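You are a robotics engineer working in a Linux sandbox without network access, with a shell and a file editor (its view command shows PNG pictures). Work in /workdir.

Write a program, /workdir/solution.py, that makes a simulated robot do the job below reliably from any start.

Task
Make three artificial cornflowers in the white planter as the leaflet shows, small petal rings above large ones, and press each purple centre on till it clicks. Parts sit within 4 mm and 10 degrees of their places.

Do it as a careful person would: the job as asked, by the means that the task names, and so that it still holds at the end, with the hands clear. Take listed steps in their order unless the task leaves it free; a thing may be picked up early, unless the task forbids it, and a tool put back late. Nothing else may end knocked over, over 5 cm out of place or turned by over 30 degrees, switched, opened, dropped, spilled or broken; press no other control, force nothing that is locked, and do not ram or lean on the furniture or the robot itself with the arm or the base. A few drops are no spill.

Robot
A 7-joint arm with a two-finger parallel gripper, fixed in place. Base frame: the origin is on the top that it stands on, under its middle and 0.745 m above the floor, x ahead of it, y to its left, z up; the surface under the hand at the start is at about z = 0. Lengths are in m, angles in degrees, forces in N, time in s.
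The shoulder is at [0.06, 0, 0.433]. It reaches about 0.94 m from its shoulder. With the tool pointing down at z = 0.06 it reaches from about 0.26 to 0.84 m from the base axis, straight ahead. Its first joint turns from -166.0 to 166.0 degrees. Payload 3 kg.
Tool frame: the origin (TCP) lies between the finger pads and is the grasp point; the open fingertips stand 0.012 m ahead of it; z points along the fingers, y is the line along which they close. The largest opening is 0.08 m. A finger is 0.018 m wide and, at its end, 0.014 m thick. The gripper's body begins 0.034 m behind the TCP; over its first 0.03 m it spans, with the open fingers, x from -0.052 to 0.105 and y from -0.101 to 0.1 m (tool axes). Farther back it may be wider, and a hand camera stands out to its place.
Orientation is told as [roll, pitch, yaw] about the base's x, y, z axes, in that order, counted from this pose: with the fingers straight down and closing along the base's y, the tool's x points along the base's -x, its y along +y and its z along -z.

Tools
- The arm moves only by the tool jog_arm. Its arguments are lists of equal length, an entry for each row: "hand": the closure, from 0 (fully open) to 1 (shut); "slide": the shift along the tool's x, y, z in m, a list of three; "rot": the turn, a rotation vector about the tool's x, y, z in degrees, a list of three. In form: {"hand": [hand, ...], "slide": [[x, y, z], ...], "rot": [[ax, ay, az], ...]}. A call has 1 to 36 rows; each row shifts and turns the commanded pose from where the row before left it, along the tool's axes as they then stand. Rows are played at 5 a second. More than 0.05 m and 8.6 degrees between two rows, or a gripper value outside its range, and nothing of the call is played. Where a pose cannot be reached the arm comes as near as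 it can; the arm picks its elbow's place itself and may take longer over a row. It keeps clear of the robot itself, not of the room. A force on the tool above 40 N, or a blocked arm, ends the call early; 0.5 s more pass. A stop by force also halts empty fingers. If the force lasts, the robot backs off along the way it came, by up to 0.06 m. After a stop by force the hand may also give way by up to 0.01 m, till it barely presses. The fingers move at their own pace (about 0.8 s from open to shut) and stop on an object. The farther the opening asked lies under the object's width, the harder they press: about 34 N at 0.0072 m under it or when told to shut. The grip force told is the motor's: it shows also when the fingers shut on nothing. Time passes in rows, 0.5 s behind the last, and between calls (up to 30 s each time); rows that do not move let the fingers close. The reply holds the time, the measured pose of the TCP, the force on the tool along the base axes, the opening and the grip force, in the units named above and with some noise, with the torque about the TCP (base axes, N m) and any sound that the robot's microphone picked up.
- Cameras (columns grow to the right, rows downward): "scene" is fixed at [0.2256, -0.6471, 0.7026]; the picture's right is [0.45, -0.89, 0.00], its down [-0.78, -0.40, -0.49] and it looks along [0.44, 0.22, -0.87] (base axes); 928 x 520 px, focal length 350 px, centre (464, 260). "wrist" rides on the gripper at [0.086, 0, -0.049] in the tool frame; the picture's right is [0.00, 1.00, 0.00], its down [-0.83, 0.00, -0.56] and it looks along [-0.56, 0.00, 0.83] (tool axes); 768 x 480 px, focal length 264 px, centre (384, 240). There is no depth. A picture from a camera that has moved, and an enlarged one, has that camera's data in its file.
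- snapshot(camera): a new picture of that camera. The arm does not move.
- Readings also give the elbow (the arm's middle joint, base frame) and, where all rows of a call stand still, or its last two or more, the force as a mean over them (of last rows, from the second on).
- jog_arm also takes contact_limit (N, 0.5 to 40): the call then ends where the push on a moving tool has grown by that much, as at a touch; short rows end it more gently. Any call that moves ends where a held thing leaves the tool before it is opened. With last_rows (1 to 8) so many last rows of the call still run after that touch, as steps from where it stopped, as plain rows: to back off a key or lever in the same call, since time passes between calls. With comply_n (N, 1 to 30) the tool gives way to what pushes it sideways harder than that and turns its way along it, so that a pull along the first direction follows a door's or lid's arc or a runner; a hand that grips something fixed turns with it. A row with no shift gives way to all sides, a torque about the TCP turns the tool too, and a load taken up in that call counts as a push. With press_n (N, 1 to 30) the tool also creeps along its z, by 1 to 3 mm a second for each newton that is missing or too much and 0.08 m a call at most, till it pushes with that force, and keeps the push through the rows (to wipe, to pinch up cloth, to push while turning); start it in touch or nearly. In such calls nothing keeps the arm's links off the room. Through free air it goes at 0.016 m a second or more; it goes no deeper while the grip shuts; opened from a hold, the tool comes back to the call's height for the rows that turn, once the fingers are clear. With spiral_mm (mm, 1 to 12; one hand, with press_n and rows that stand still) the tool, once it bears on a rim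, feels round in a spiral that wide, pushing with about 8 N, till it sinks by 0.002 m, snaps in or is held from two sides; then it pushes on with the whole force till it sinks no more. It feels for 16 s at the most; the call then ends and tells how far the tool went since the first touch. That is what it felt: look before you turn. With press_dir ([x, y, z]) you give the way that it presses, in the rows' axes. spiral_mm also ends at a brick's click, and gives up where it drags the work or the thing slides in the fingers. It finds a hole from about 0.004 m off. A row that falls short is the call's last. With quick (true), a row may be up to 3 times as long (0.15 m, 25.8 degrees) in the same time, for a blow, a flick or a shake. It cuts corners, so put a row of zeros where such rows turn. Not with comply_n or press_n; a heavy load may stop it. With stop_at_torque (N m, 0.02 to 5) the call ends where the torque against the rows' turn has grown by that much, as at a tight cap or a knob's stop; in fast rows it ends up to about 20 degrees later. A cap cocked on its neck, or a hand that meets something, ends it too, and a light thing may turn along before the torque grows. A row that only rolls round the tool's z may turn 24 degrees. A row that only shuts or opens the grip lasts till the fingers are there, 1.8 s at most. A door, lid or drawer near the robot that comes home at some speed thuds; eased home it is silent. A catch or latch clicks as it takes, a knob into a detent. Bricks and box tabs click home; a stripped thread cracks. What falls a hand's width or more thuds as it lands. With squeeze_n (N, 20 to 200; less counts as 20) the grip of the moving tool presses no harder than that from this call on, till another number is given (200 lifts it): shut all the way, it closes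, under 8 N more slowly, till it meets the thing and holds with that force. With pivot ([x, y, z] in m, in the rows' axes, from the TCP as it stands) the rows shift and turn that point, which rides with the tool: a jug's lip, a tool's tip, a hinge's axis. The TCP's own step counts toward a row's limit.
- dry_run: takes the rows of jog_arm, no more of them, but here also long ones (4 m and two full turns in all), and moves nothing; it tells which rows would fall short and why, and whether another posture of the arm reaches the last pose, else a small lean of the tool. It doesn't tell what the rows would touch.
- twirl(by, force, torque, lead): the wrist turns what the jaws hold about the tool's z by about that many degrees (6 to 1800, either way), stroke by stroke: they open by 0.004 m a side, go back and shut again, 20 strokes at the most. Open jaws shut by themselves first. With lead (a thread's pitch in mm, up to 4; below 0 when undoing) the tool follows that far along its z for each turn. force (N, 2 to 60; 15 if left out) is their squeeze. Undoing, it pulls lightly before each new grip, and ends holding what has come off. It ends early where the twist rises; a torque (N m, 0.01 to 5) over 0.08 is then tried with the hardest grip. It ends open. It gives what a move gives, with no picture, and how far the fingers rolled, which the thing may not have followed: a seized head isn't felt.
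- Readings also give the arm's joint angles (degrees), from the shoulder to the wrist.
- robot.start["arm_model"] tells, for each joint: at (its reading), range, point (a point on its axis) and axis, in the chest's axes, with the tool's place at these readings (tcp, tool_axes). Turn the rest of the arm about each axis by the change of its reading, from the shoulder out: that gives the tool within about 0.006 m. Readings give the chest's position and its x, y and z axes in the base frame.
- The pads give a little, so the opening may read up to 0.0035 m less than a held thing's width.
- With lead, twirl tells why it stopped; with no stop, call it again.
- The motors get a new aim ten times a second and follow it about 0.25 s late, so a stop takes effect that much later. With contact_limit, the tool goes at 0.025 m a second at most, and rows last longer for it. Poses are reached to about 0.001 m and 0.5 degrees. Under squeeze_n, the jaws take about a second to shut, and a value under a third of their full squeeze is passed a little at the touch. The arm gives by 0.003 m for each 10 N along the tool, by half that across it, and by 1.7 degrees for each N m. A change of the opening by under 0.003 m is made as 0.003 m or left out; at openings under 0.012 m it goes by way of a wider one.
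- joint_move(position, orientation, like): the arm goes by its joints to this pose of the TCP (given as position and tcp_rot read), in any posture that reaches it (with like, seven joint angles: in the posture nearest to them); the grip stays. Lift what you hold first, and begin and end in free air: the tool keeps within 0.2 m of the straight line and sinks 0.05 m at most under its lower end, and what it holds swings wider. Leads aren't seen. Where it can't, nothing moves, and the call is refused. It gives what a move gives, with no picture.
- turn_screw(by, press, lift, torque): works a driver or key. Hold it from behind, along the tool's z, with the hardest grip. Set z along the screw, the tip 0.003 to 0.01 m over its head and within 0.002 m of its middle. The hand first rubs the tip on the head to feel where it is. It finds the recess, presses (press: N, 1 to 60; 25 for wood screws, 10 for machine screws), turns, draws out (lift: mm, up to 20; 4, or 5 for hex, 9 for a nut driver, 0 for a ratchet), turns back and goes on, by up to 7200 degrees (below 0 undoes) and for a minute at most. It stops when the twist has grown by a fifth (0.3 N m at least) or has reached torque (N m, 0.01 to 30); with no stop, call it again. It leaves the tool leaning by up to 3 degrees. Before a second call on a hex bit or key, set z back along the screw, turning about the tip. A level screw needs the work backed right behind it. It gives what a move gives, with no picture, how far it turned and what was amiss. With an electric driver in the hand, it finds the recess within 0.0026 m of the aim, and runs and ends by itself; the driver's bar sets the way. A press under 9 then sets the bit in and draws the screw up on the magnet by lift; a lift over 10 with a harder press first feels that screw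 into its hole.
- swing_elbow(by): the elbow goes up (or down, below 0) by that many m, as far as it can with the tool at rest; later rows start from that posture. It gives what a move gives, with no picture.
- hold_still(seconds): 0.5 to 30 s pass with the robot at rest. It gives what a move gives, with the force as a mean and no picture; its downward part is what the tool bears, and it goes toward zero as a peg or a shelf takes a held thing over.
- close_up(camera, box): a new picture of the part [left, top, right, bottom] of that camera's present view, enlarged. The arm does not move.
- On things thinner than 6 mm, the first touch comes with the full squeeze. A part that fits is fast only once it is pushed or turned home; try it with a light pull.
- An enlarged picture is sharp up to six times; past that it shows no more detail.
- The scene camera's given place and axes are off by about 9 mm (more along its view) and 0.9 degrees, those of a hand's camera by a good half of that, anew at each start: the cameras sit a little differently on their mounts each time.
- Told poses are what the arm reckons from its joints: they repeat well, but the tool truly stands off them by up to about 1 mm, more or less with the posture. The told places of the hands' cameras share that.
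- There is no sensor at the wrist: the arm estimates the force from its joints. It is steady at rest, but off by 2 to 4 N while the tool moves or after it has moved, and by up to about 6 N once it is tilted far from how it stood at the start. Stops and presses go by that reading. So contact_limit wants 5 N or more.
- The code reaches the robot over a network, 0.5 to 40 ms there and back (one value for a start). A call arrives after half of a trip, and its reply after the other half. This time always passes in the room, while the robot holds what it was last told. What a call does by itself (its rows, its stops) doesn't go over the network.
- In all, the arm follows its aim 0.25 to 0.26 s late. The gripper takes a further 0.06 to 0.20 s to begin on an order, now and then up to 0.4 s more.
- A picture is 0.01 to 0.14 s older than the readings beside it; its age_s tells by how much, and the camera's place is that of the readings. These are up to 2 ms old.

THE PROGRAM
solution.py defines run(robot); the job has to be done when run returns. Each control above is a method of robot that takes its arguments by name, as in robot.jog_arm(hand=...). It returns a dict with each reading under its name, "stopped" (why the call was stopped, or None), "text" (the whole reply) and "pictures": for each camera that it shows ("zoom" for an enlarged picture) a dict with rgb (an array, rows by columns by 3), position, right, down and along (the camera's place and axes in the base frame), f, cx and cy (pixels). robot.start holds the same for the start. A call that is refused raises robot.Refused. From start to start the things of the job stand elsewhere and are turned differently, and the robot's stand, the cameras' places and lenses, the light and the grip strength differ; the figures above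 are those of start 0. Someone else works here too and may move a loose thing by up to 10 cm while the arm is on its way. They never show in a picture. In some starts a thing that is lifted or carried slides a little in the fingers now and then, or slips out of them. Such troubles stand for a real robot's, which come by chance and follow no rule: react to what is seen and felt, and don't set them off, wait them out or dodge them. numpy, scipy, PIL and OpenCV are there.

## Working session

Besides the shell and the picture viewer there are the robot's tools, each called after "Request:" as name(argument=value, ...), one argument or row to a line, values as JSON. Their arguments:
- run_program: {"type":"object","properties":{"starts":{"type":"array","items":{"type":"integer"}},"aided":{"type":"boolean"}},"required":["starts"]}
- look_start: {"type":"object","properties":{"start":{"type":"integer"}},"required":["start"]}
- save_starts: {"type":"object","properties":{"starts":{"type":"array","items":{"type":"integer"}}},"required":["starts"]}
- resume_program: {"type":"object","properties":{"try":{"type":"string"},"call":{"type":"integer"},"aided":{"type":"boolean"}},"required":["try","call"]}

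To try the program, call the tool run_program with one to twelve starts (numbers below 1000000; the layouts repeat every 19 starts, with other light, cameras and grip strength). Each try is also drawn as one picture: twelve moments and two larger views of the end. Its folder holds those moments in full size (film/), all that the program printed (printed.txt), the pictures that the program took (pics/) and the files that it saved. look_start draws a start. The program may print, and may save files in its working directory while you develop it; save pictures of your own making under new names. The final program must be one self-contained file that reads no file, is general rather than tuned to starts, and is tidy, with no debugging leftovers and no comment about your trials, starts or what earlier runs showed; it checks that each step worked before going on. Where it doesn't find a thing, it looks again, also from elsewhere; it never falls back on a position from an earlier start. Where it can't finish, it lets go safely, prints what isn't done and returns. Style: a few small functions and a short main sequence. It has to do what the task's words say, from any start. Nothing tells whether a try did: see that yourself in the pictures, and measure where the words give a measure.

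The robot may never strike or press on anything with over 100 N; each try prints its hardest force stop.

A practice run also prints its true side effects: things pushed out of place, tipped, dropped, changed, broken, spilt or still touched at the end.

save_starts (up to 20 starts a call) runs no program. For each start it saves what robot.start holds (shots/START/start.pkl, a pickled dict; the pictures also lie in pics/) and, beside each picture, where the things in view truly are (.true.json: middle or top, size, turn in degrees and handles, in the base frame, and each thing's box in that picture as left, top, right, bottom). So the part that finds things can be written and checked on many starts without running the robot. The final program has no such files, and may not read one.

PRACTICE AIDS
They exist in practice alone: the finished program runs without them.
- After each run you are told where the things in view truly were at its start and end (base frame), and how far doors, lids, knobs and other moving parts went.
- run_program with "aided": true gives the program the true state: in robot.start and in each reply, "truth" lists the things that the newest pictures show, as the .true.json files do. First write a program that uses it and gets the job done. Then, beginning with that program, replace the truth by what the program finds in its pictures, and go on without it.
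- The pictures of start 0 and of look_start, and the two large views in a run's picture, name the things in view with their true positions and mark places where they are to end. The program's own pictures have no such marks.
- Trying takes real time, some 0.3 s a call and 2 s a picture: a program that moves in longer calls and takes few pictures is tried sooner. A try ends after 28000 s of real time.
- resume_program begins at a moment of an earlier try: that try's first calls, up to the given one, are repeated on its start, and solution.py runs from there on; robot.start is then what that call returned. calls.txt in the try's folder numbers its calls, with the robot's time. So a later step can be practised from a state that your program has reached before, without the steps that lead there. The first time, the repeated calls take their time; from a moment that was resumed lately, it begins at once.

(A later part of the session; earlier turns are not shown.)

```bash
cd /workdir; ls; wc -l p1.py p2.py p3.py p4.py; cat p1.py
```

```text
bak
base.py
bench26.pk
cal.py
dev.py
dev2.py
dev3.py
hold.py
kin.py
leaflet.py
lib.py
main1.py
main2.py
meas.py
mk.sh
mont.py
ov.py
p1.py
p2.py
p3.py
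p4.py
pics
pr.sh
runs
shots
slides.py
sol.py
solution.py
start0
t1.py
t10.py
t11.py
t12.py
t13.py
t14.py
t15.py
t16.py
t17.py
t18.py
t2.py
t3.py
t4.py
t5.py
t6.py
t7.py
t8.py
t9.py
tl.py
v
v_all.txt
  296 p1.py
  181 p2.py
  226 p3.py
  451 p4.py
 1154 total
"""Builds three cornflowers in the planter from the parts on the two boards, as the leaflet shows."""
from collections import namedtuple
from functools import lru_cache
from itertools import product

import cv2
import numpy as np
from scipy import ndimage
from scipy.optimize import least_squares
from scipy.spatial import cKDTree
from scipy.spatial.transform import Rotation

MM = 0.001
UP = np.array([0., 0., 1.])
SHOULDER = np.array([.06, 0, .433])
TABLE = np.array([[-.04, -.59, .002], [.88, -.17, .19]])  # the room that is searched, and its cells
CELL = 3 * MM
PITCH, SOCKET_HEIGHT, BED = .092, .054, .049  # the planter's sockets, and the height of its bed
STEREO, HOVER = .032, .065  # half the way between two pictures; how far from a part they are taken
CAMERA = np.array([.086, 0, -.049])
CAMERA_AXES = Rotation.from_matrix([[0, -.8286, -.56], [1, 0, 0], [0, -.56, .8286]]).as_matrix()

# Hue from, hue to, least saturation.
COLOURS = {'green': (64, 160, .2), 'bright green': (68, 150, .3), 'yellow': (42, 64, .5), 'blue': (205, 258, .25),
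           'pink': (318, 375, .3), 'purple': (262, 335, .15), 'cream': (22, 58, .15)}

# A pose is the middle of a thing's foot and its axes: z runs up its bore, x along its leaves.
Pose = namedtuple('Pose', 'p R')
# A shape (mm) has turned pieces, each a colour and a profile of (height, radius), a hold, the height at which the next
# part rests on it, how deep it is threaded before it is let go, and perhaps the edge of a leaf blade.
Shape = namedtuple('Shape', 'name pieces hold seat depth blade', defaults=[None] * 4)
# The gripped point's height and width, how far it lies ahead of the TCP, and the hand's usual pitch; for a point off
# the axis also how far out it lies and how the hand is turned there.
Hold = namedtuple('Hold', 'height width ahead pitch out turn', defaults=[0, (0, 0, 0)])
Fit = namedtuple('Fit', 'pose score colour')
Part = namedtuple('Part', 'shape pose')
Blob = namedtuple('Blob', 'colour points')


def stem_shape(name, length, collar):
    profile = [(0, 0), (0, 1.4), (2, 2.6), (collar - 5, 2.6), (collar - 1, 5.2), (collar, 5.2), (collar, 2.6),
               (length - 2, 2.6), (length, 1.4), (length, 0)]
    return Shape(name, [('green', profile)], Hold(length - 27, 5.2, 0, -35), collar, 37)


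def ring_shape(name, colour, hub, rim, radius, depth):
    pieces = [('green', [(0, 2.95), (0, 6.17), (hub, 6.17), (hub, 2.95)]), (colour, [(3, 6.1), (rim, radius), (rim, 0)])]
    return Shape(name, pieces, Hold(rim, 2 * radius + 2, 3.5, 0), hub, depth)


SHORT, LONG = stem_shape('short stem', 130, 60), stem_shape('long stem', 165, 82)
LEAF = Shape('leaf pair', [('green', [(0, 3.1), (0, 6.2), (14, 6.2), (14, 3.1)])], Hold(14, 12, 5.5, 0), 0, 36,
             [(6, .6, 2.9), (10, 4, 7.9), (15, 6.7, 13.7), (21, 7.9, 19.5), (27, 7.1, 24.3), (34, 4.3, 28.7), (41, .5, 31.6)])
CUP = Shape('cup', [('green', [(0, 3), (0, 5.9), (3, 8), (6, 9.45), (10, 10.55), (14, 10.8), (19, 10.05), (24, 7.65), (24, 2.42),
                               (48.4, 2.42), (50.5, 1.15), (50.5, 0)])], Hold(38, 5, 0, 0), 24, 12)
LARGE_BLUE, LARGE_YELLOW = (ring_shape(f'large {c} ring', c, 9.2, 12.5, 26, 22) for c in ('blue', 'yellow'))
SMALL_BLUE, SMALL_YELLOW = (ring_shape(f'small {c} ring', c, 9.1, 13.5, 18, 12.5) for c in ('blue', 'yellow'))
BUD = ring_shape('pink bud ring', 'pink', 18.3, 22.5, 19, 22)
CENTRE = Shape('centre', [('purple', [(0, 2.8), (0, 6.95), (13.5, 6.95), (13.5, 6.3)]), ('purple', [(15, 5.6), (17, 5.6), (17, 0)])],
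               Hold(13, 13.5, 5.5, 0), 0, 5.5)
SOCKET = Shape('socket', [('cream', [(-.1, 8), (0, 8), (0, 5.2)])])
STEM_TIP = Shape('stem tip', [('green', [(-45, 2.6), (-2, 2.6), (0, 1.4), (0, 0)])])
SOCKET_DEPTH, CUP_DEPTH, BOARD = .0345, .013, .008

# The leaflet's steps as (flower, part), the flowers counted from the left, and each flower's leaves against the row.
STEPS = [(1, LONG), (2, SHORT), (0, SHORT), (0, LEAF), (1, LEAF), (2, LEAF), (0, CUP), (1, CUP), (2, CUP),
         (0, LARGE_BLUE), (1, LARGE_YELLOW), (2, BUD), (0, SMALL_BLUE), (1, SMALL_YELLOW), (0, CENTRE), (1, CENTRE), (2, CENTRE)]
LEAF_TURNS = (25, -15, 35)
# How far beside the measured post the hand aims, each time that a part has not gone on.
NUDGES = np.array([(0, 0, 0), (0, 0, 0), (1.5, 0, 0), (-1.5, 0, 0), (0, 1.5, 0), (0, -1.5, 0), (3, 0, 0), (-3, 0, 0)]) * MM
SHAPES = list({shape.name: shape for _, shape in STEPS}.values())


# ---------------------------------------------------------------- geometry

def unit(v):
    return v / np.maximum(np.linalg.norm(v, axis=-1, keepdims=True), 1e-12)


def rotation(angles):
    return Rotation.from_euler('xyz', angles, degrees=True).as_matrix()


def tool_axes(angles):
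    return rotation(angles) @ np.diag([-1., 1., -1.])


def heading(v):
    return np.degrees(np.arctan2(v[1], v[0]))


def tilt(R):
    return np.degrees(np.arccos(np.clip(R[2, 2], -1, 1)))


def upright(p, yaw=0.):
    return Pose(np.array(p, float), rotation([0, 0, yaw]))


def compose(a, b):
    return Pose(a.p + a.R @ b.p, a.R @ b.R)


def inverse(a):
    return Pose(-a.R.T @ a.p, a.R.T)


def along(pose, height):
    return pose.p + height * pose.R[:, 2]


def shifted(pose, by):
    return Pose(pose.p + by, pose.R)


def backed(tool, by):
    return shifted(tool, -by * tool.R[:, 2])


def spun(pose, angle):
    return Pose(pose.p, pose.R @ rotation([0, 0, angle]))


def between(a, b, step):
    """Poses on the straight way from a to b, a step and 7 degrees apart at the most."""
    turn = Rotation.from_matrix(a.R.T @ b.R).as_rotvec()
    count = int(max(np.linalg.norm(b.p - a.p) / step, np.linalg.norm(turn) / np.radians(7))) + 1
    return [Pose(a.p + s * (b.p - a.p), a.R @ Rotation.from_rotvec(s * turn).as_matrix()) for s in np.arange(1, count + 1) / count]


def grid(*axes):
    return np.array(list(product(*axes)), float)


def height_of(shape):
    return max([z for _, profile in shape.pieces for z, _ in profile] + [z for _, _, z in shape.blade or []]) * MM


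def surface(shape, pose):
    """Points all over the shape, about 5 mm apart."""
    points = [(sx * x, sy * y, z) for x, y, z in shape.blade or [] for sx in (-1, 1) for sy in (-1, 1)]
    for _, profile in shape.pieces:
        for a, b in zip(profile, profile[1:]):
            for z, r in np.linspace(a, b, int(np.hypot(a[0] - b[0], a[1] - b[1]) / 5) + 1, endpoint=False):
                points += [(r * np.cos(t), r * np.sin(t), z) for t in np.linspace(0, 2 * np.pi, int(r) + 2, endpoint=False)]
    return pose.p + np.array(points) * MM @ pose.R.T


# ---------------------------------------------------------------- seeing

class View:
    """A picture of the hand's camera, with the camera's measured mounting error taken out."""

    def __init__(self, picture, mount):
        axes = Rotation.from_matrix(np.array([picture[k] for k in ('right', 'down', 'along')]).T).as_matrix()
        self.eye = picture['position'] + axes @ mount[:3]
        self.axes = axes @ Rotation.from_rotvec(mount[3:]).as_matrix()
        self.f, self.middle = picture['f'], np.array([picture['cx'], picture['cy']]) - .5
        self.rgb = cv2.GaussianBlur(picture['rgb'].astype('f4'), (0, 0), .8)

    def pixels(self, points):
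        d = (points - self.eye) @ self.axes
        return self.middle + self.f * d[..., :2] / np.maximum(d[..., 2:], 1e-4)

    def sees(self, points, margin=3):
        uv = self.pixels(points)
        return ((uv > margin) & (uv < np.array(self.rgb.shape[1::-1]) - margin)).all(-1)

    def sample(self, image, points):
        uv = self.pixels(points).astype('f4')
        return cv2.remap(image, uv[..., 0], uv[..., 1], cv2.INTER_LINEAR, borderMode=cv2.BORDER_REPLICATE)

    @lru_cache(14)
    def mask(self, colour):
        hsv = cv2.cvtColor(cv2.GaussianBlur(self.rgb, (0, 0), .8) + 3, cv2.COLOR_RGB2HSV)
        low, high, least = COLOURS[colour]
        off = np.abs((hsv[..., 0] - (low + high) / 2 + 180) % 360 - 180)
        return np.clip(((high - low) / 2 - off) / 8 + .5, 0, 1) * np.clip((hsv[..., 1] - least) / .12 + .5, 0, 1)

    @lru_cache(14)
    def edges(self, blur):
        """Cosine and sine of twice the direction across the edge at each pixel; short where there is none."""
        soft = cv2.GaussianBlur(np.sqrt(self.rgb), (0, 0), blur) * blur / 8
        gx, gy = cv2.Sobel(soft, -1, 1, 0), cv2.Sobel(soft, -1, 0, 1)
        both = np.dstack([(gx * gx - gy * gy).sum(2), 2 * (gx * gy).sum(2)])
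        return both / ((gx * gx + gy * gy).sum(2, keepdims=True) + .1 ** 2)


def turned_edges(profile, eye):
    """Rows (point, outward normal, tangent, 1 for silhouette or 0 for crease) of what an eye sees of a turned piece."""
    zr = np.array(profile, float) * MM
    normals = unit(np.diff(zr, axis=0) * [1, -1])[:, ::-1]
    reach, toward, rows = np.hypot(*eye[:2]), np.arctan2(eye[1], eye[0]), []

    def add(z, r, angle, normal, tangent, outer):
        z, r, angle = np.broadcast_arrays(z, r, angle + toward)
        out, round_ = np.c_[np.cos(angle), np.sin(angle), 0 * z], np.c_[-np.sin(angle), np.cos(angle), 0 * z]
        run = round_ if tangent is None else tangent[1] * out + tangent[0] * UP
        rows.append(np.c_[r[:, None] * out + z[:, None] * UP, normal[1] * out + normal[0] * UP, run, outer + 0 * z])

    for a, b, normal in zip(zr, zr[1:], normals):
        cosine = (a[1] - normal[0] * (eye[2] - a[0]) / normal[1]) / reach if abs(normal[1]) > .01 else 9
        if abs(cosine) < 1:
            count = int(np.clip(np.linalg.norm(b - a) / MM, 1, 30))
            z, r = (a + (b - a) * (np.arange(count)[:, None] + .5) / count).T
            for side in (-1, 1):
                add(z, r, side * np.arccos(cosine), normal, b - a, 1)
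    for i, (z, r) in enumerate(zr):
        pair = normals[[max(i - 1, 0), min(i, len(normals) - 1)]]
        if r == 0 or pair[0, 1] * pair[1, 0] < pair[0, 0] * pair[1, 1] - 1e-9:
            continue
        angle = np.linspace(-np.pi, np.pi, int(np.clip(6 * r / MM, 12, 48)), endpoint=False)
        faces = np.sum([n[1] * (reach * np.cos(angle) - r) + n[0] * (eye[2] - z) > 0 for n in pair], axis=0)
        add(z, r, angle[faces == 1], pair.sum(0), None, 1)
        if pair[0] @ pair[1] < .5 or i in (0, len(normals)):
            add(z, r, angle[faces == 2], (0, 1), None, 0)
    return np.vstack(rows)


def blade_edges(blade):
    edge = np.array(blade) * MM
    mid, run = (edge[1:] + edge[:-1]) / 2, np.diff(edge, axis=0)
    rows = np.vstack([np.c_[mid + k * run, np.tile([0, 1, 0], (len(mid), 1)), run, np.ones(len(mid))] for k in (-.3, 0, .3)])
    return np.vstack([rows * ([sx, sy, 1] * 3 + [1]) for sx in (-1, 1) for sy in (-1, 1)])


def outline(shape, pose, eye):
    """For each piece: its colour, edge points, their outward directions as seen, and which of them are silhouette."""
    local = pose.R.T @ (eye - pose.p)
    pieces = [(colour, turned_edges(profile, local)) for colour, profile in shape.pieces]
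    for colour, rows in pieces + ([('green', blade_edges(shape.blade))] if shape.blade else []):
        out = unit(np.cross(rows[:, 6:9], rows[:, :3] - local))
        out *= np.where((out * rows[:, 3:6]).sum(1, keepdims=True) < 0, -1, 1)
        yield colour, pose.p + rows[:, :3] @ pose.R.T, out @ pose.R.T, rows[:, 9] > 0


def match(shape, pose, views, shifts, gap=1.2 * MM):
    """For each shift of the pose: how well the shape's colours end at its outline, and how well edges run along it."""
    colours, edges = [], []
    for view in views:
        blur = max(1, round(.35 * gap * view.f / np.linalg.norm(pose.p - view.eye)))
        for colour, points, out, outer in outline(shape, pose, view.eye):
            moved, mask = shifts[:, None] + points, view.mask(colour)
            colours.append((view.sample(mask, moved - gap * out) - view.sample(mask, moved + gap * out))[:, outer])
            if colour == shape.pieces[0][0]:
                u, v = unit(view.pixels(points + MM * out) - view.pixels(points)).T
                edges.append((view.sample(view.edges(blur), moved) * np.c_[u * u - v * v, 2 * u * v]).sum(2))
    return np.hstack(colours).mean(1), np.hstack(edges).mean(1)


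def edge_offsets(shape, pose, view, reach):
    """Edge points, their directions, how far along these the picture's edge lies, and how clear it is."""
    steps = np.arange(-reach - .3 * MM, reach + .31 * MM, .05 * MM)
    blur = max(1.5, .5 * np.linalg.norm(pose.p - view.eye) / view.f / (.05 * MM))
    for colour, points, out, outer in outline(shape, pose, view.eye):
        if colour != shape.pieces[0][0]:
            continue
        line = points[:, None] + steps[:, None] * out[:, None]
        seen = np.sqrt(view.sample(view.rgb, line))
        slope = np.linalg.norm(ndimage.gaussian_filter1d(seen, blur, axis=1, order=1, mode='nearest'), axis=2) * blur
        peak = (slope >= np.roll(slope, 1, 1)) & (slope >= np.roll(slope, -1, 1)) & (np.abs(steps) <= reach)
        fall = -ndimage.gaussian_filter1d(view.sample(view.mask(colour), line), 8, axis=1, order=1, mode='nearest') * 20
        merit = peak * np.tanh(slope / .15) * np.where(outer[:, None], np.clip(.5 + fall, .1, 1), .6) / (1 + (steps / reach) ** 2)
        yield points, out, steps[merit.argmax(1)], merit.max(1) * view.sees(points)


def refine(shape, pose, views, prior, spread):
    """Moves the pose onto the edges in the views, held to the prior by its spread; gives the share of edges met too."""
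    stiff = np.kron(np.eye(2), prior.R.T) / np.array(spread)[:, None]
    pivot = height_of(shape) / 2
    for reach in np.array([2.5, 2, 1.5, 1, .7, .5]) * MM:
        points, out, offset, merit = map(np.concatenate, zip(*[e for v in views for e in edge_offsets(shape, pose, v, reach)]))
        middle = along(pose, pivot)
        rows = np.c_[out, np.cross(points - middle, out)]
        back = np.r_[along(prior, pivot) - middle, Rotation.from_matrix(prior.R @ pose.R.T).as_rotvec()]
        step = np.zeros(6)
        for _ in range(6):
            weight = merit / (1 + ((rows @ step - offset) / (.25 * reach)) ** 2) / (.5 * MM) ** 2
            step = np.linalg.solve((rows.T * weight) @ rows + stiff.T @ stiff, (rows.T * weight) @ offset + stiff.T @ stiff @ back)
        R = Rotation.from_rotvec(step[3:]).as_matrix() @ pose.R
        pose = Pose(middle + step[:3] - pivot * R[:, 2], R)
    return pose, np.mean((np.abs(rows @ step - offset) < .3 * MM) & (merit > .1))


def fit(shape, guess, views, reach, turn):
    """The pose near the guess that the views show best; reach (mm) and turn (degrees) go by the guess's axes."""
    reach, found = np.array(reach) * MM, []
    shifts = grid(*[np.linspace(-r, r, 2 * int(r / (1.5 * MM)) + 1) if r >= 1.5 * MM else [0] for r in reach]) @ guess.R.T
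    score = sum(match(shape, guess, views, shifts)) - .05 * np.sum((shifts @ guess.R / reach) ** 2, axis=1)
    for _ in range(3):
        shift = shifts[score.argmax()]
        score[np.linalg.norm(shifts - shift, axis=1) < 2.5 * MM] = -9
        pose, met = refine(shape, Pose(guess.p + shift, guess.R), views, guess, np.r_[reach, np.radians(turn)] / 2)
        colour, edge = match(shape, pose, views, np.zeros((1, 3)), .8 * MM)
        found.append(Fit(pose, (met + colour[0] + edge[0]) / 3, colour[0]))
    return max(found, key=lambda f: f.score)
```

```bash
cd /workdir; cat p2.py; cat p3.py
```

```text
# ---------------------------------------------------------------- the arm

class Trouble(Exception):
    """A step went wrong and has to be begun anew."""


def hand_boxes(opening):
    """Opposite corners, in the tool frame, of both fingertips, both fingers, palm, back, camera and wrist."""
    w = opening / 2
    return np.array([[(-.009, w, -.012), (.009, w + .014, .012)], [(-.009, -w - .014, -.012), (.009, -w, .012)],
                     [(-.01, w, -.036), (.01, w + .028, -.012)], [(-.01, -w - .028, -.036), (.01, -w, -.012)],
                     [(-.028, -.104, -.12), (.028, .104, -.036)], [(-.054, -.035, -.1), (0, .035, -.036)],
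                     [(0, -.024, -.11), (.106, .024, -.035)], [(-.075, -.075, -.33), (.075, .075, -.11)]])


def lowest(tool, boxes):
    return tool.p[2] + (boxes * tool.R[2]).min(1).sum(1).min()


def wrist_of(tool):
    """Where the wrist joint is: behind the hand and to the side of the base."""
    z = tool.R[:, 2]
    return tool.p - .21 * z + .088 * unit(np.cross(z, np.cross((SHOULDER - tool.p) * [1, 1, 0], z)))


def clearance(tool, opening, points):
    """The least gap between the points and the hand or the wrist joint."""
    boxes, local = hand_boxes(opening), (points[:, None] - tool.p) @ tool.R
    gaps = np.linalg.norm(np.maximum(np.maximum(boxes[:, 0] - local, local - boxes[:, 1]), 0), axis=2)
    return min(gaps.min(), np.linalg.norm(points - wrist_of(tool), axis=1).min() - .06)


def facing(tool, point, least=4):
    """The tool's pose shifted on the level till the camera sees the point well, clear of the fingers."""
    eye = tool.p + tool.R @ CAMERA
    x, _, z = tool.R.T @ (point - eye)
    angle = np.clip(np.arctan2(-x, z), np.radians(least), np.radians(40))
    ray = tool.R @ [-np.sin(angle), 0, np.cos(angle)]
    return shifted(tool, point - eye - ray * (point[2] - eye[2]) / ray[2])


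def looking_down(tool):
    """The tool's pose with the fingers turned to within 40 degrees of straight down."""
    over = np.radians(max(140 - tilt(tool.R), 0))
    return Pose(tool.p, Rotation.from_rotvec(over * unit(np.cross(UP, tool.R[:, 2]))).as_matrix() @ tool.R)


class Arm:
    def __init__(self, robot):
        self.robot, self.reading, self.model = robot, robot.start, robot.start['arm_model']
        self.closure, self.mount, self.clicked = 0., np.zeros(6), False
        self.part = self.held = None

    @property
    def pose(self):
        return Pose(np.array(self.reading['position'], float), tool_axes(self.reading['tcp_rot']))

    def forward(self, joints):
        pose = Pose(np.array(self.robot.start['chest position'], float), np.eye(3))
        turns = Rotation.from_rotvec(np.array(self.model['axis']) * (joints - self.model['at'])[:, None], degrees=True)
        for R, point in zip(turns.as_matrix(), np.array(self.model['point'])):
            pose = compose(pose, Pose(point - R @ point, R))
        return compose(pose, Pose(np.array(self.model['tcp']), np.array(self.model['tool_axes']).T))

    def joints_for(self, tool):
        """Joint angles for the pose with the elbow up and the forearm unrolled, or None if it is not well within reach."""
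        def miss(q):
            pose, over = self.forward(q), q[6] - np.clip(q[6], low[6] + 7, high[6] - 7)
            return np.r_[(pose.p - tool.p) / MM, 100 * (pose.R - tool.R).ravel(), q[2] / 40, q[4] / 120, over]
        if np.linalg.norm(wrist_of(tool) - SHOULDER) > .73:
            return None
        bearing, (low, high) = heading(tool.p - SHOULDER), np.array(self.model['range']).T
        roll = (bearing - heading(tool.R[:, 1]) + 270 - (low[6] + high[6]) / 2) % 360 - 180 + (low[6] + high[6]) / 2
        solved = least_squares(miss, [bearing, 20, 0, 130, 0, 40, roll], method='lm', max_nfev=300)
        q = solved.x
        if np.abs(solved.fun[:12]).max() < .5 and (q > low + 3).all() and (q < high - 2).all() and abs(q[2]) < 28 and q[3] > 35:
            return q

    def note(self, reading):
        self.reading = reading
        self.clicked |= any(line.startswith('heard') and ('snap' in line or 'click' in line) for line in reading['text'].split('\n'))
        if self.part and (reading['width'] < min(.4 * self.part.hold.width * MM, .002) or 'left the tool' in reading['text']):
            name, self.part = self.part.name, None
            raise Trouble(f'the {name} slipped out of the fingers')

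    def follow(self, poses, **options):
        """Moves the tool through the poses, one in each row; tells whether it went all the way."""
        steps = [compose(inverse(a), b) for a, b in zip([self.pose] + poses, poses)]
        slide, rot = np.round([[s.p, Rotation.from_matrix(s.R).as_rotvec(degrees=True)] for s in steps], 8).swapaxes(0, 1).tolist()
        for k in range(0, len(steps), 36):
            rows = slice(k, k + 36)
            self.note(self.robot.jog_arm(hand=[self.closure] * len(rot[rows]), slide=slide[rows], rot=rot[rows], **options))
            if self.reading['stopped']:
                return False
        return np.linalg.norm(self.pose.p - poses[-1].p) < .006

    def go(self, goal, step=.04, rest=1, **options):
        return self.follow(between(self.pose, goal, step) + [goal] * rest, **options)

    def creep(self, goal, step=.003, limit=7):
        """Moves slowly and stops at a touch."""
        return self.go(goal, step, rest=0, contact_limit=limit)

    def settle(self, goal, point=(0, 0, 0)):
        """Corrects the last millimetre, so that the point of the tool frame is where the goal has it."""
        for _ in range(3):
            error = goal.p + goal.R @ point - self.pose.p - self.pose.R @ point
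            if np.linalg.norm(error) > .3 * MM:
                self.go(shifted(self.pose, error), .002)

    def grip(self, opening):
        self.closure = float(np.clip(1 - opening / .08, 0, 1))
        self.note(self.robot.jog_arm(hand=[self.closure] * 2, slide=[[0, 0, 0]] * 2, rot=[[0, 0, 0]] * 2, squeeze_n=20))

    def wait(self):
        self.note(self.robot.hold_still(seconds=.5))

    def swing(self, goal, splits=2):
        """Goes by the joints through free air, in halves if the whole way is refused."""
        joints = self.joints_for(goal)
        if joints is None:
            raise Trouble('a pose is out of reach')
        angles = Rotation.from_matrix(goal.R @ np.diag([-1., 1., -1.])).as_euler('xyz', degrees=True)
        try:
            self.note(self.robot.joint_move(position=goal.p.tolist(), orientation=angles.tolist(), like=joints.tolist()))
        except self.robot.Refused as refusal:
            if not splits:
                raise Trouble(str(refusal))
            half = self.forward((joints + self.reading['joint angles']) / 2)
            self.swing(self.above(half, min(self.underside(self.pose), self.underside(goal))), splits - 1)
            self.swing(goal, splits - 1)
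        if self.reading['stopped']:
            raise Trouble('the arm was stopped on its way')

    def underside(self, tool):
        """The height of the lowest point of the hand and of what it holds."""
        low = lowest(tool, hand_boxes(.08))
        return min(low, surface(self.part, compose(tool, self.held))[:, 2].min()) if self.part else low

    def above(self, tool, level):
        """The tool's pose raised till all is over the level, and drawn toward mid reach as far as the arm needs it."""
        tool = shifted(tool, max(level - self.underside(tool), 0) * UP)
        out = (tool.p - SHOULDER) * [1, 1, 0]
        for share in np.linspace(0, 1, 13):
            pose = shifted(tool, share * (.52 * unit(out) - out))
            if self.joints_for(pose) is not None:
                return pose
        return tool

    def travel(self, goal, level):
        """Rises over the level, crosses, and stops over the goal."""
        if self.underside(self.pose) < level - .005:
            self.go(self.above(self.pose, level), rest=0)
        goal = self.above(goal, level)
        if np.linalg.norm(goal.p - self.pose.p) < .15 and np.trace(goal.R.T @ self.pose.R) > 2.9:
            self.go(goal, .02)
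        else:
            self.swing(goal)

    def zoom(self, box):
        return View(self.robot.close_up(camera='wrist', box=list(map(float, box)))['pictures']['zoom'], self.mount)

    def look(self, points, margin):
        """A picture of the hand's camera, enlarged to just take in the points and the margin round them."""
        axes, size = self.pose.R @ CAMERA_AXES, np.array([384., 240.])
        d = (points - self.pose.p - self.pose.R @ CAMERA) @ axes - self.mount[:3]
        d[:, 2] = np.maximum(d[:, 2], .02)
        low, high = (size + 264 * (d[:, :2] - margin) / d[:, 2:]).min(0), (size + 264 * (d[:, :2] + margin) / d[:, 2:]).max(0)
        half = size * np.clip(((high - low) / 2 / size).max(), 1 / 6, .99)
        middle = np.clip((low + high) / 2, half, 2 * size - half)
        return self.zoom(np.r_[middle - half, middle + half])

    def measure(self, shape, guess, reach, turn):
        """Fits the shape to two pictures, taken from either side of where the tool stands."""
        stand, views = self.pose, []
        for side in (-1, 1):
            self.go(shifted(stand, side * STEREO * stand.R[:, 1]), .02, rest=2)
            views.append(self.look(surface(shape, guess), max(reach) * MM + .004))
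        return fit(shape, guess, views, reach, turn)


# ---------------------------------------------------------------- finding things

STATIONS = [Pose(np.array([x, y, .36]), tool_axes([0, pitch, yaw])) for x, y, yaw, pitch in (
    (.42, -.38, 90, 12), (.64, -.37, 90, 12), (.66, -.32, -80, 10), (.46, -.33, -90, 10), (.25, -.36, -80, 10),
    (.28, -.38, 90, 8), (.22, -.44, 100, -12), (.1, -.38, 90, 8), (.04, -.44, 80, -12))]
SURVEY_LEVEL = .29
# The room behind the work, where the leaflet leans, and the robot's own foot.
FIXTURES = np.vstack([grid(np.arange(.26, .77, .02), np.arange(0, .31, .02)) @ [[1, 0, 0], [0, .5, .866]] + [0, -.2, 0],
                      [(.11 * np.cos(t), .11 * np.sin(t), z) for t, z in grid(np.arange(0, 6.3, .2), np.arange(0, .4, .03))]])


def find_planter(view):
    """The three sockets of the dark bed in a white rim that the view shows, from left (-x) to right."""
    px = 2 * MM
    x, y = np.meshgrid(np.arange(-70, 71) * px, np.arange(-20, 21) * px)
    model = (np.abs(x) > .133) | (np.abs(y) > .033) | (np.hypot((x + PITCH / 2) % PITCH - PITCH / 2, y) < .008)
    light, best = np.log(view.rgb.mean(2) + 10), (.4, None)
    square = np.stack(np.meshgrid(np.arange(-190, 191) * px, np.arange(-150, 151) * px, [0.]), -1)[:, :, 0]
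    for yaw in range(-90, 90, 2):
        plane = square @ rotation([0, 0, yaw]).T + [*TABLE.mean(0)[:2], SOCKET_HEIGHT]
        _, score, _, (i, j) = cv2.minMaxLoc(cv2.matchTemplate(view.sample(light, plane), model.astype('f4'), cv2.TM_CCOEFF_NORMED))
        if score > best[0]:
            best = score, plane[j + 20, i + 70] + np.outer([-PITCH, 0, PITCH], rotation([0, 0, yaw])[:, 0])
    return best[1]


def sight_sockets(arm, sockets, stands, level):
    """(view, socket's number, direction in the camera) for each socket seen from each stand over the planter."""
    sights = []
    for yaw, pitch, height in stands:
        arm.travel(Pose(sockets[1] + height * UP, tool_axes([0, pitch, yaw])), level)
        arm.wait()
        view = arm.look(sockets, .03)
        for i, socket in enumerate(sockets):
            rough = fit(SOCKET, upright(socket), [view], [24, 24, .01], [.01] * 3).pose
            pose, met = refine(SOCKET, rough, [view], rough, [.02] * 3 + [1e-4] * 3)
            if met > .7:
                sights.append((view, i, unit(pose.p - view.eye) @ view.axes))
    return sights


def calibrate(arm, sockets):
    """Measures how the camera sits on the hand, and the sockets with it; None if the pictures disagree."""
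    arm.mount = np.zeros(6)
    stands = [(135, 0, .15), (80, 25, .2), (40, -20, .16), (10, 25, .15), (-30, 0, .2), (-60, 30, .15), (-100, 0, .15)]
    sights = sight_sockets(arm, sockets, stands, .185)

    def miss(x):
        R = Rotation.from_rotvec(x[3:6]).as_matrix()
        return np.concatenate([np.cross(v.axes @ R @ d, x[6 + 3 * i:9 + 3 * i] - v.eye - v.axes @ x[:3]) for v, i, d in sights]) / MM
    if len(sights) >= 14:
        solved = least_squares(miss, np.r_[np.zeros(6), sockets.ravel()], x_scale=MM, loss='soft_l1', f_scale=.2)
        if np.sort(np.abs(solved.fun))[-3] < .8:
            arm.mount = solved.x[:6]
            return solved.x[6:].reshape(3, 3)


def locate_planter(arm, bench):
    """Looks for the planter from one station after the other; the first time, it measures the camera on it too."""
    for stand in STATIONS:
        arm.travel(stand, max(bench.level(), SURVEY_LEVEL))
        arm.wait()
        sockets = find_planter(arm.zoom([4, 2, 764, 477]))
        if sockets is not None and bench.sockets is None:
            sockets = calibrate(arm, sockets)
        elif sockets is not None:
            sockets[:, 2], view = bench.sockets[:, 2], arm.look(sockets, .04)
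            fits = [fit(SOCKET, upright(socket), [view], [7, 7, .01], [.01] * 3) for socket in sockets]
            sockets = np.array([f.pose.p if f.score > .4 else socket for f, socket in zip(fits, sockets)])
            moved = np.median(np.linalg.norm(sockets - bench.sockets, axis=1)) > .0025
            sockets = sockets.mean(0) + np.outer([-PITCH, 0, PITCH], unit(sockets[2] - sockets[0])) if moved else bench.sockets
        if sockets is not None:
            bench.sockets = sockets
            return
    raise Trouble('the planter is not to be seen')


def in_planter(points, sockets):
    """Which points lie in the planter or in the room that its flowers take."""
    local = (points - sockets[1]) @ rotation([0, 0, heading(sockets[2] - sockets[0])])
    x, y, z = np.abs(local[..., 0]), np.abs(local[..., 1]), local[..., 2]
    off = np.hypot(np.minimum(x, np.abs(x - PITCH)), y)
    return (x < .14) & (y < .04) & (points[..., 2] < BED) | (off < .009) | (off < .05) & (z > .024)


def unhidden(view, things):
    """255 at the view's pixels that none of the things, each a set of points, covers; else 0."""
    free = np.full(view.rgb.shape[:2], 255, 'u1')
    for points in things:
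        if view.sees(points, -200).all():
            cv2.fillConvexPoly(free, cv2.convexHull(view.pixels(points).astype('i4')), 0)
    return cv2.erode(free, np.ones((5, 5)))


def carve(views, bench):
    """Blobs of space that have a part's colour in the views from all round and are no known part, the largest first."""
    colours, known = ('bright green', 'yellow', 'blue', 'pink', 'purple'), [surface(*part) for part in bench.known()]
    planter = np.vstack([bench.rim(), bench.rim() * [1, 1, 0]])
    maps = [np.dstack([cv2.dilate(255 * view.mask(c), np.ones((3, 3))) for c in colours]
                      + [unhidden(view, known), unhidden(view, known + [planter])]).astype('u1') for view in views]
    floor = np.stack(np.meshgrid(*[np.arange(a, b, CELL) for a, b in TABLE.T[:2]], [0.]), -1)[:, :, 0]
    heights, solid, blobs = np.arange(*TABLE[:, 2], CELL), [], []
    for z in heights:
        cells, votes, count = floor + z * UP, 0, 0
        for view, layers in zip(views, maps):
            ray, shown = cells - view.eye, view.sample(layers, cells)
            seen = view.sees(cells) & (np.hypot(ray[..., 0], ray[..., 1]) < -1.6 * ray[..., 2]) & (shown[..., -1 if z < BED else -2] > 0)
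            votes, count = votes + seen[..., None] * shown[..., :-2] / 255, count + seen[..., None]
        solid.append((votes > np.maximum(.72 * count, 2.2)) & ~in_planter(cells, bench.sockets)[..., None])
    for k, colour in enumerate(colours):
        labels, _ = ndimage.label(np.array(solid)[..., k], np.ones((3, 3, 3)))
        for layer, row, column in ndimage.value_indices(labels, ignore_value=0).values():
            if len(layer) >= 15 and heights[layer.min()] < .1:
                blobs.append(Blob(colour.split()[-1], floor[row, column] + heights[layer, None] * UP))
    return sorted(blobs, key=lambda blob: -len(blob.points))


def on_board(pose):
    return tilt(pose.R) < 8 and abs(pose.p[2] - BOARD) < .004


def turn_reach(shape):
    """How far a standing part may be turned from its guess, in degrees: stems lean in their rail, leaves point."""
    return [4, 4, .5] if shape in (SHORT, LONG) else [1.5, 1.5, 8 if shape.blade else .5]


def likeness(shape, pose, views, shifts=np.zeros((1, 3)), gap=1.6 * MM):
    """How well the shape, shifted in each way, matches the nearest views that show all of it; and those views."""
    points = surface(shape, pose)
    near = sorted((v for v in views if v.sees(points).all()), key=lambda v: np.linalg.norm(v.eye - pose.p))[:6]
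    return sum(match(shape, pose, near, shifts, gap)) / 2 if len(near) > 1 else np.zeros(1), near


def standing_part(blob, views):
    """The part that stands upright on its board where the blob is, or None."""
    middle, found = np.median(blob.points, 0), [(.4, None)]
    yaw = heading(np.linalg.svd(blob.points[:, :2] - middle[:2], full_matrices=False)[2][0])
    guess, shifts = upright([*middle[:2], BOARD], yaw), grid(*[np.arange(-16, 17, 1.6)] * 2, [0]) * MM
    for shape in (s for s in SHAPES if s.pieces[-1][0] == blob.colour):
        score, near = likeness(shape, guess, views, shifts, 2 * MM)
        if score.max() > .25:
            pose = shifted(guess, shifts[score.argmax()])
            pose = refine(shape, pose, near, pose, [.002, .002, .0003, *np.radians(turn_reach(shape)) / 2])[0]
            found.append((likeness(shape, pose, near)[0][0] * (1.08 if shape is LONG else 1), Part(shape, pose)))
    return max(found, key=lambda f: f[0])[1]


def swarm(shape, blob, views, known, rng, count=2400):
    """Poses that keep the shape inside its colour in all views, bred from random ones through the blob."""
    local, maps = surface(shape, upright([0, 0, 0])), []
    middle = local.mean(0)
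    local = rng.permutation(local - middle)[:90]
    for view in views:
        mask = view.mask(shape.pieces[-1][0]) * np.where(unhidden(view, known), 1, .6).astype('f4')
        maps.append(cv2.GaussianBlur(mask, (0, 0), MM * view.f / np.linalg.norm(view.eye - blob.points[0])))
    turns = Rotation.from_quat(rng.normal(size=(count, 4)))
    p, R, best = rng.choice(blob.points, count) - turns.apply(rng.choice(local, count)), turns.as_matrix(), np.full(count, -np.inf)
    for step in np.geomspace(.01, .0006, 60):
        new_p = p + step * rng.normal(size=p.shape)
        new_R = Rotation.from_rotvec(step / np.abs(local).max() * rng.normal(size=p.shape)).as_matrix() @ R
        points = new_p[:, None] + local @ new_R.swapaxes(1, 2)
        score = np.mean([v.sample(m, points).mean(1) for v, m in zip(views, maps)], 0) + 30 * np.minimum(points[..., 2].min(1), 0)
        better = score > best
        p[better], R[better], best[better] = new_p[better], new_R[better], score[better]
        keep = np.argsort(-best)[:max(int(.93 * len(best)), 100)]
        p, R, best = p[keep], R[keep], best[keep]
    return [Pose(a - b @ middle, b) for a, b in zip(p, R)]


def lying_fit(shape, blob, views, known):
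    """The shape's best fit to the blob's views in any orientation."""
    rng, shifts, half = np.random.default_rng(0), grid(*[range(-4, 5, 2)] * 3) * MM, height_of(shape) / 2

    def scored(pose, turn=np.zeros(3)):
        R = pose.R @ Rotation.from_rotvec(turn).as_matrix()
        pose = Pose(along(pose, half) - half * R[:, 2], R)
        score = sum(match(shape, pose, views, shifts, 1.6 * MM))
        return score.max(), shifted(pose, shifts[score.argmax()])
    tries = [scored(pose) for pose in swarm(shape, blob, views, known, rng)]
    for angle in np.array([.006, .005, .004, .003, .002]) / max(2 * half, .02):
        tries = sorted(tries, key=lambda t: -t[0])[:12]
        tries += [scored(pose, angle * rng.normal(size=3)) for _, pose in tries for _ in range(6)]
    poses = [pose for _, pose in sorted(tries, key=lambda t: -t[0])[:4]]
    poses += [scored(pose, [np.pi, 0, 0])[1] for pose in poses[:2]]
    return max((fit(shape, pose, views, [3] * 3, [20, 20, 20 if shape.blade else .5]) for pose in poses), key=lambda f: f.score)


def close_views(arm, bench, points, margin):
    """Enlarged pictures of the points from all sides that the arm reaches."""
    middle, level, views = np.median(points, 0), bench.level(), []
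    for yaw in (150, 90, 30, -30, -90, -150):
        stand = facing(Pose(middle * [1, 1, 0] + (level + .02) * UP, tool_axes([0, 0, yaw])), middle, 26)
        if arm.joints_for(stand) is not None and clearance(stand, .08, FIXTURES) > .01:
            arm.travel(stand, level)
            arm.wait()
            views.append(arm.look(points, margin))
    return views


def lying_part(arm, bench, shape, blobs):
    """Looks closely at the blobs that might be the shape, and gives the part or None."""
    size = np.ptp(surface(shape, upright([0, 0, 0])), axis=0).max()
    blobs = [(b, np.ptp(b.points[:, :2], axis=0).max()) for b in blobs if b.colour == shape.pieces[-1][0]]
    for blob, extent in [(b, extent) for b, extent in blobs if extent < 1.5 * size + .03][:4]:
        views = close_views(arm, bench, blob.points, .015 + .7 * max(size - extent, 0))
        found = len(views) > 1 and lying_fit(shape, blob, views, [surface(*part) for part in bench.known()])
        if found and found.score > .37:
            axis = found.pose.R[:, 2]
            return Part(shape, found.pose if shape.blade else Pose(found.pose.p, rotation([0, tilt(found.pose.R), heading(axis)])))


def survey(arm, bench):
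    """Finds all loose parts anew: first those on the boards, then any that are still missing."""
    views = []
    for stand in STATIONS:
        arm.travel(stand, max(bench.level(), SURVEY_LEVEL))
        arm.wait()
        views += [arm.zoom([0, 40, 416, 300]), arm.zoom([352, 40, 768, 300])]
    bench.parts = [part for part in bench.parts if on_board(part.pose) and likeness(*part, views)[0][0] > .4]
    for blob in carve(views, bench):
        if all(np.linalg.norm(surface(*part) - np.median(blob.points, 0), axis=1).min() > .016 for part in bench.parts):
            bench.parts += filter(None, [standing_part(blob, views)])
    for shape in bench.missing():
        bench.parts += filter(None, [lying_part(arm, bench, shape, carve(views, bench))])
```

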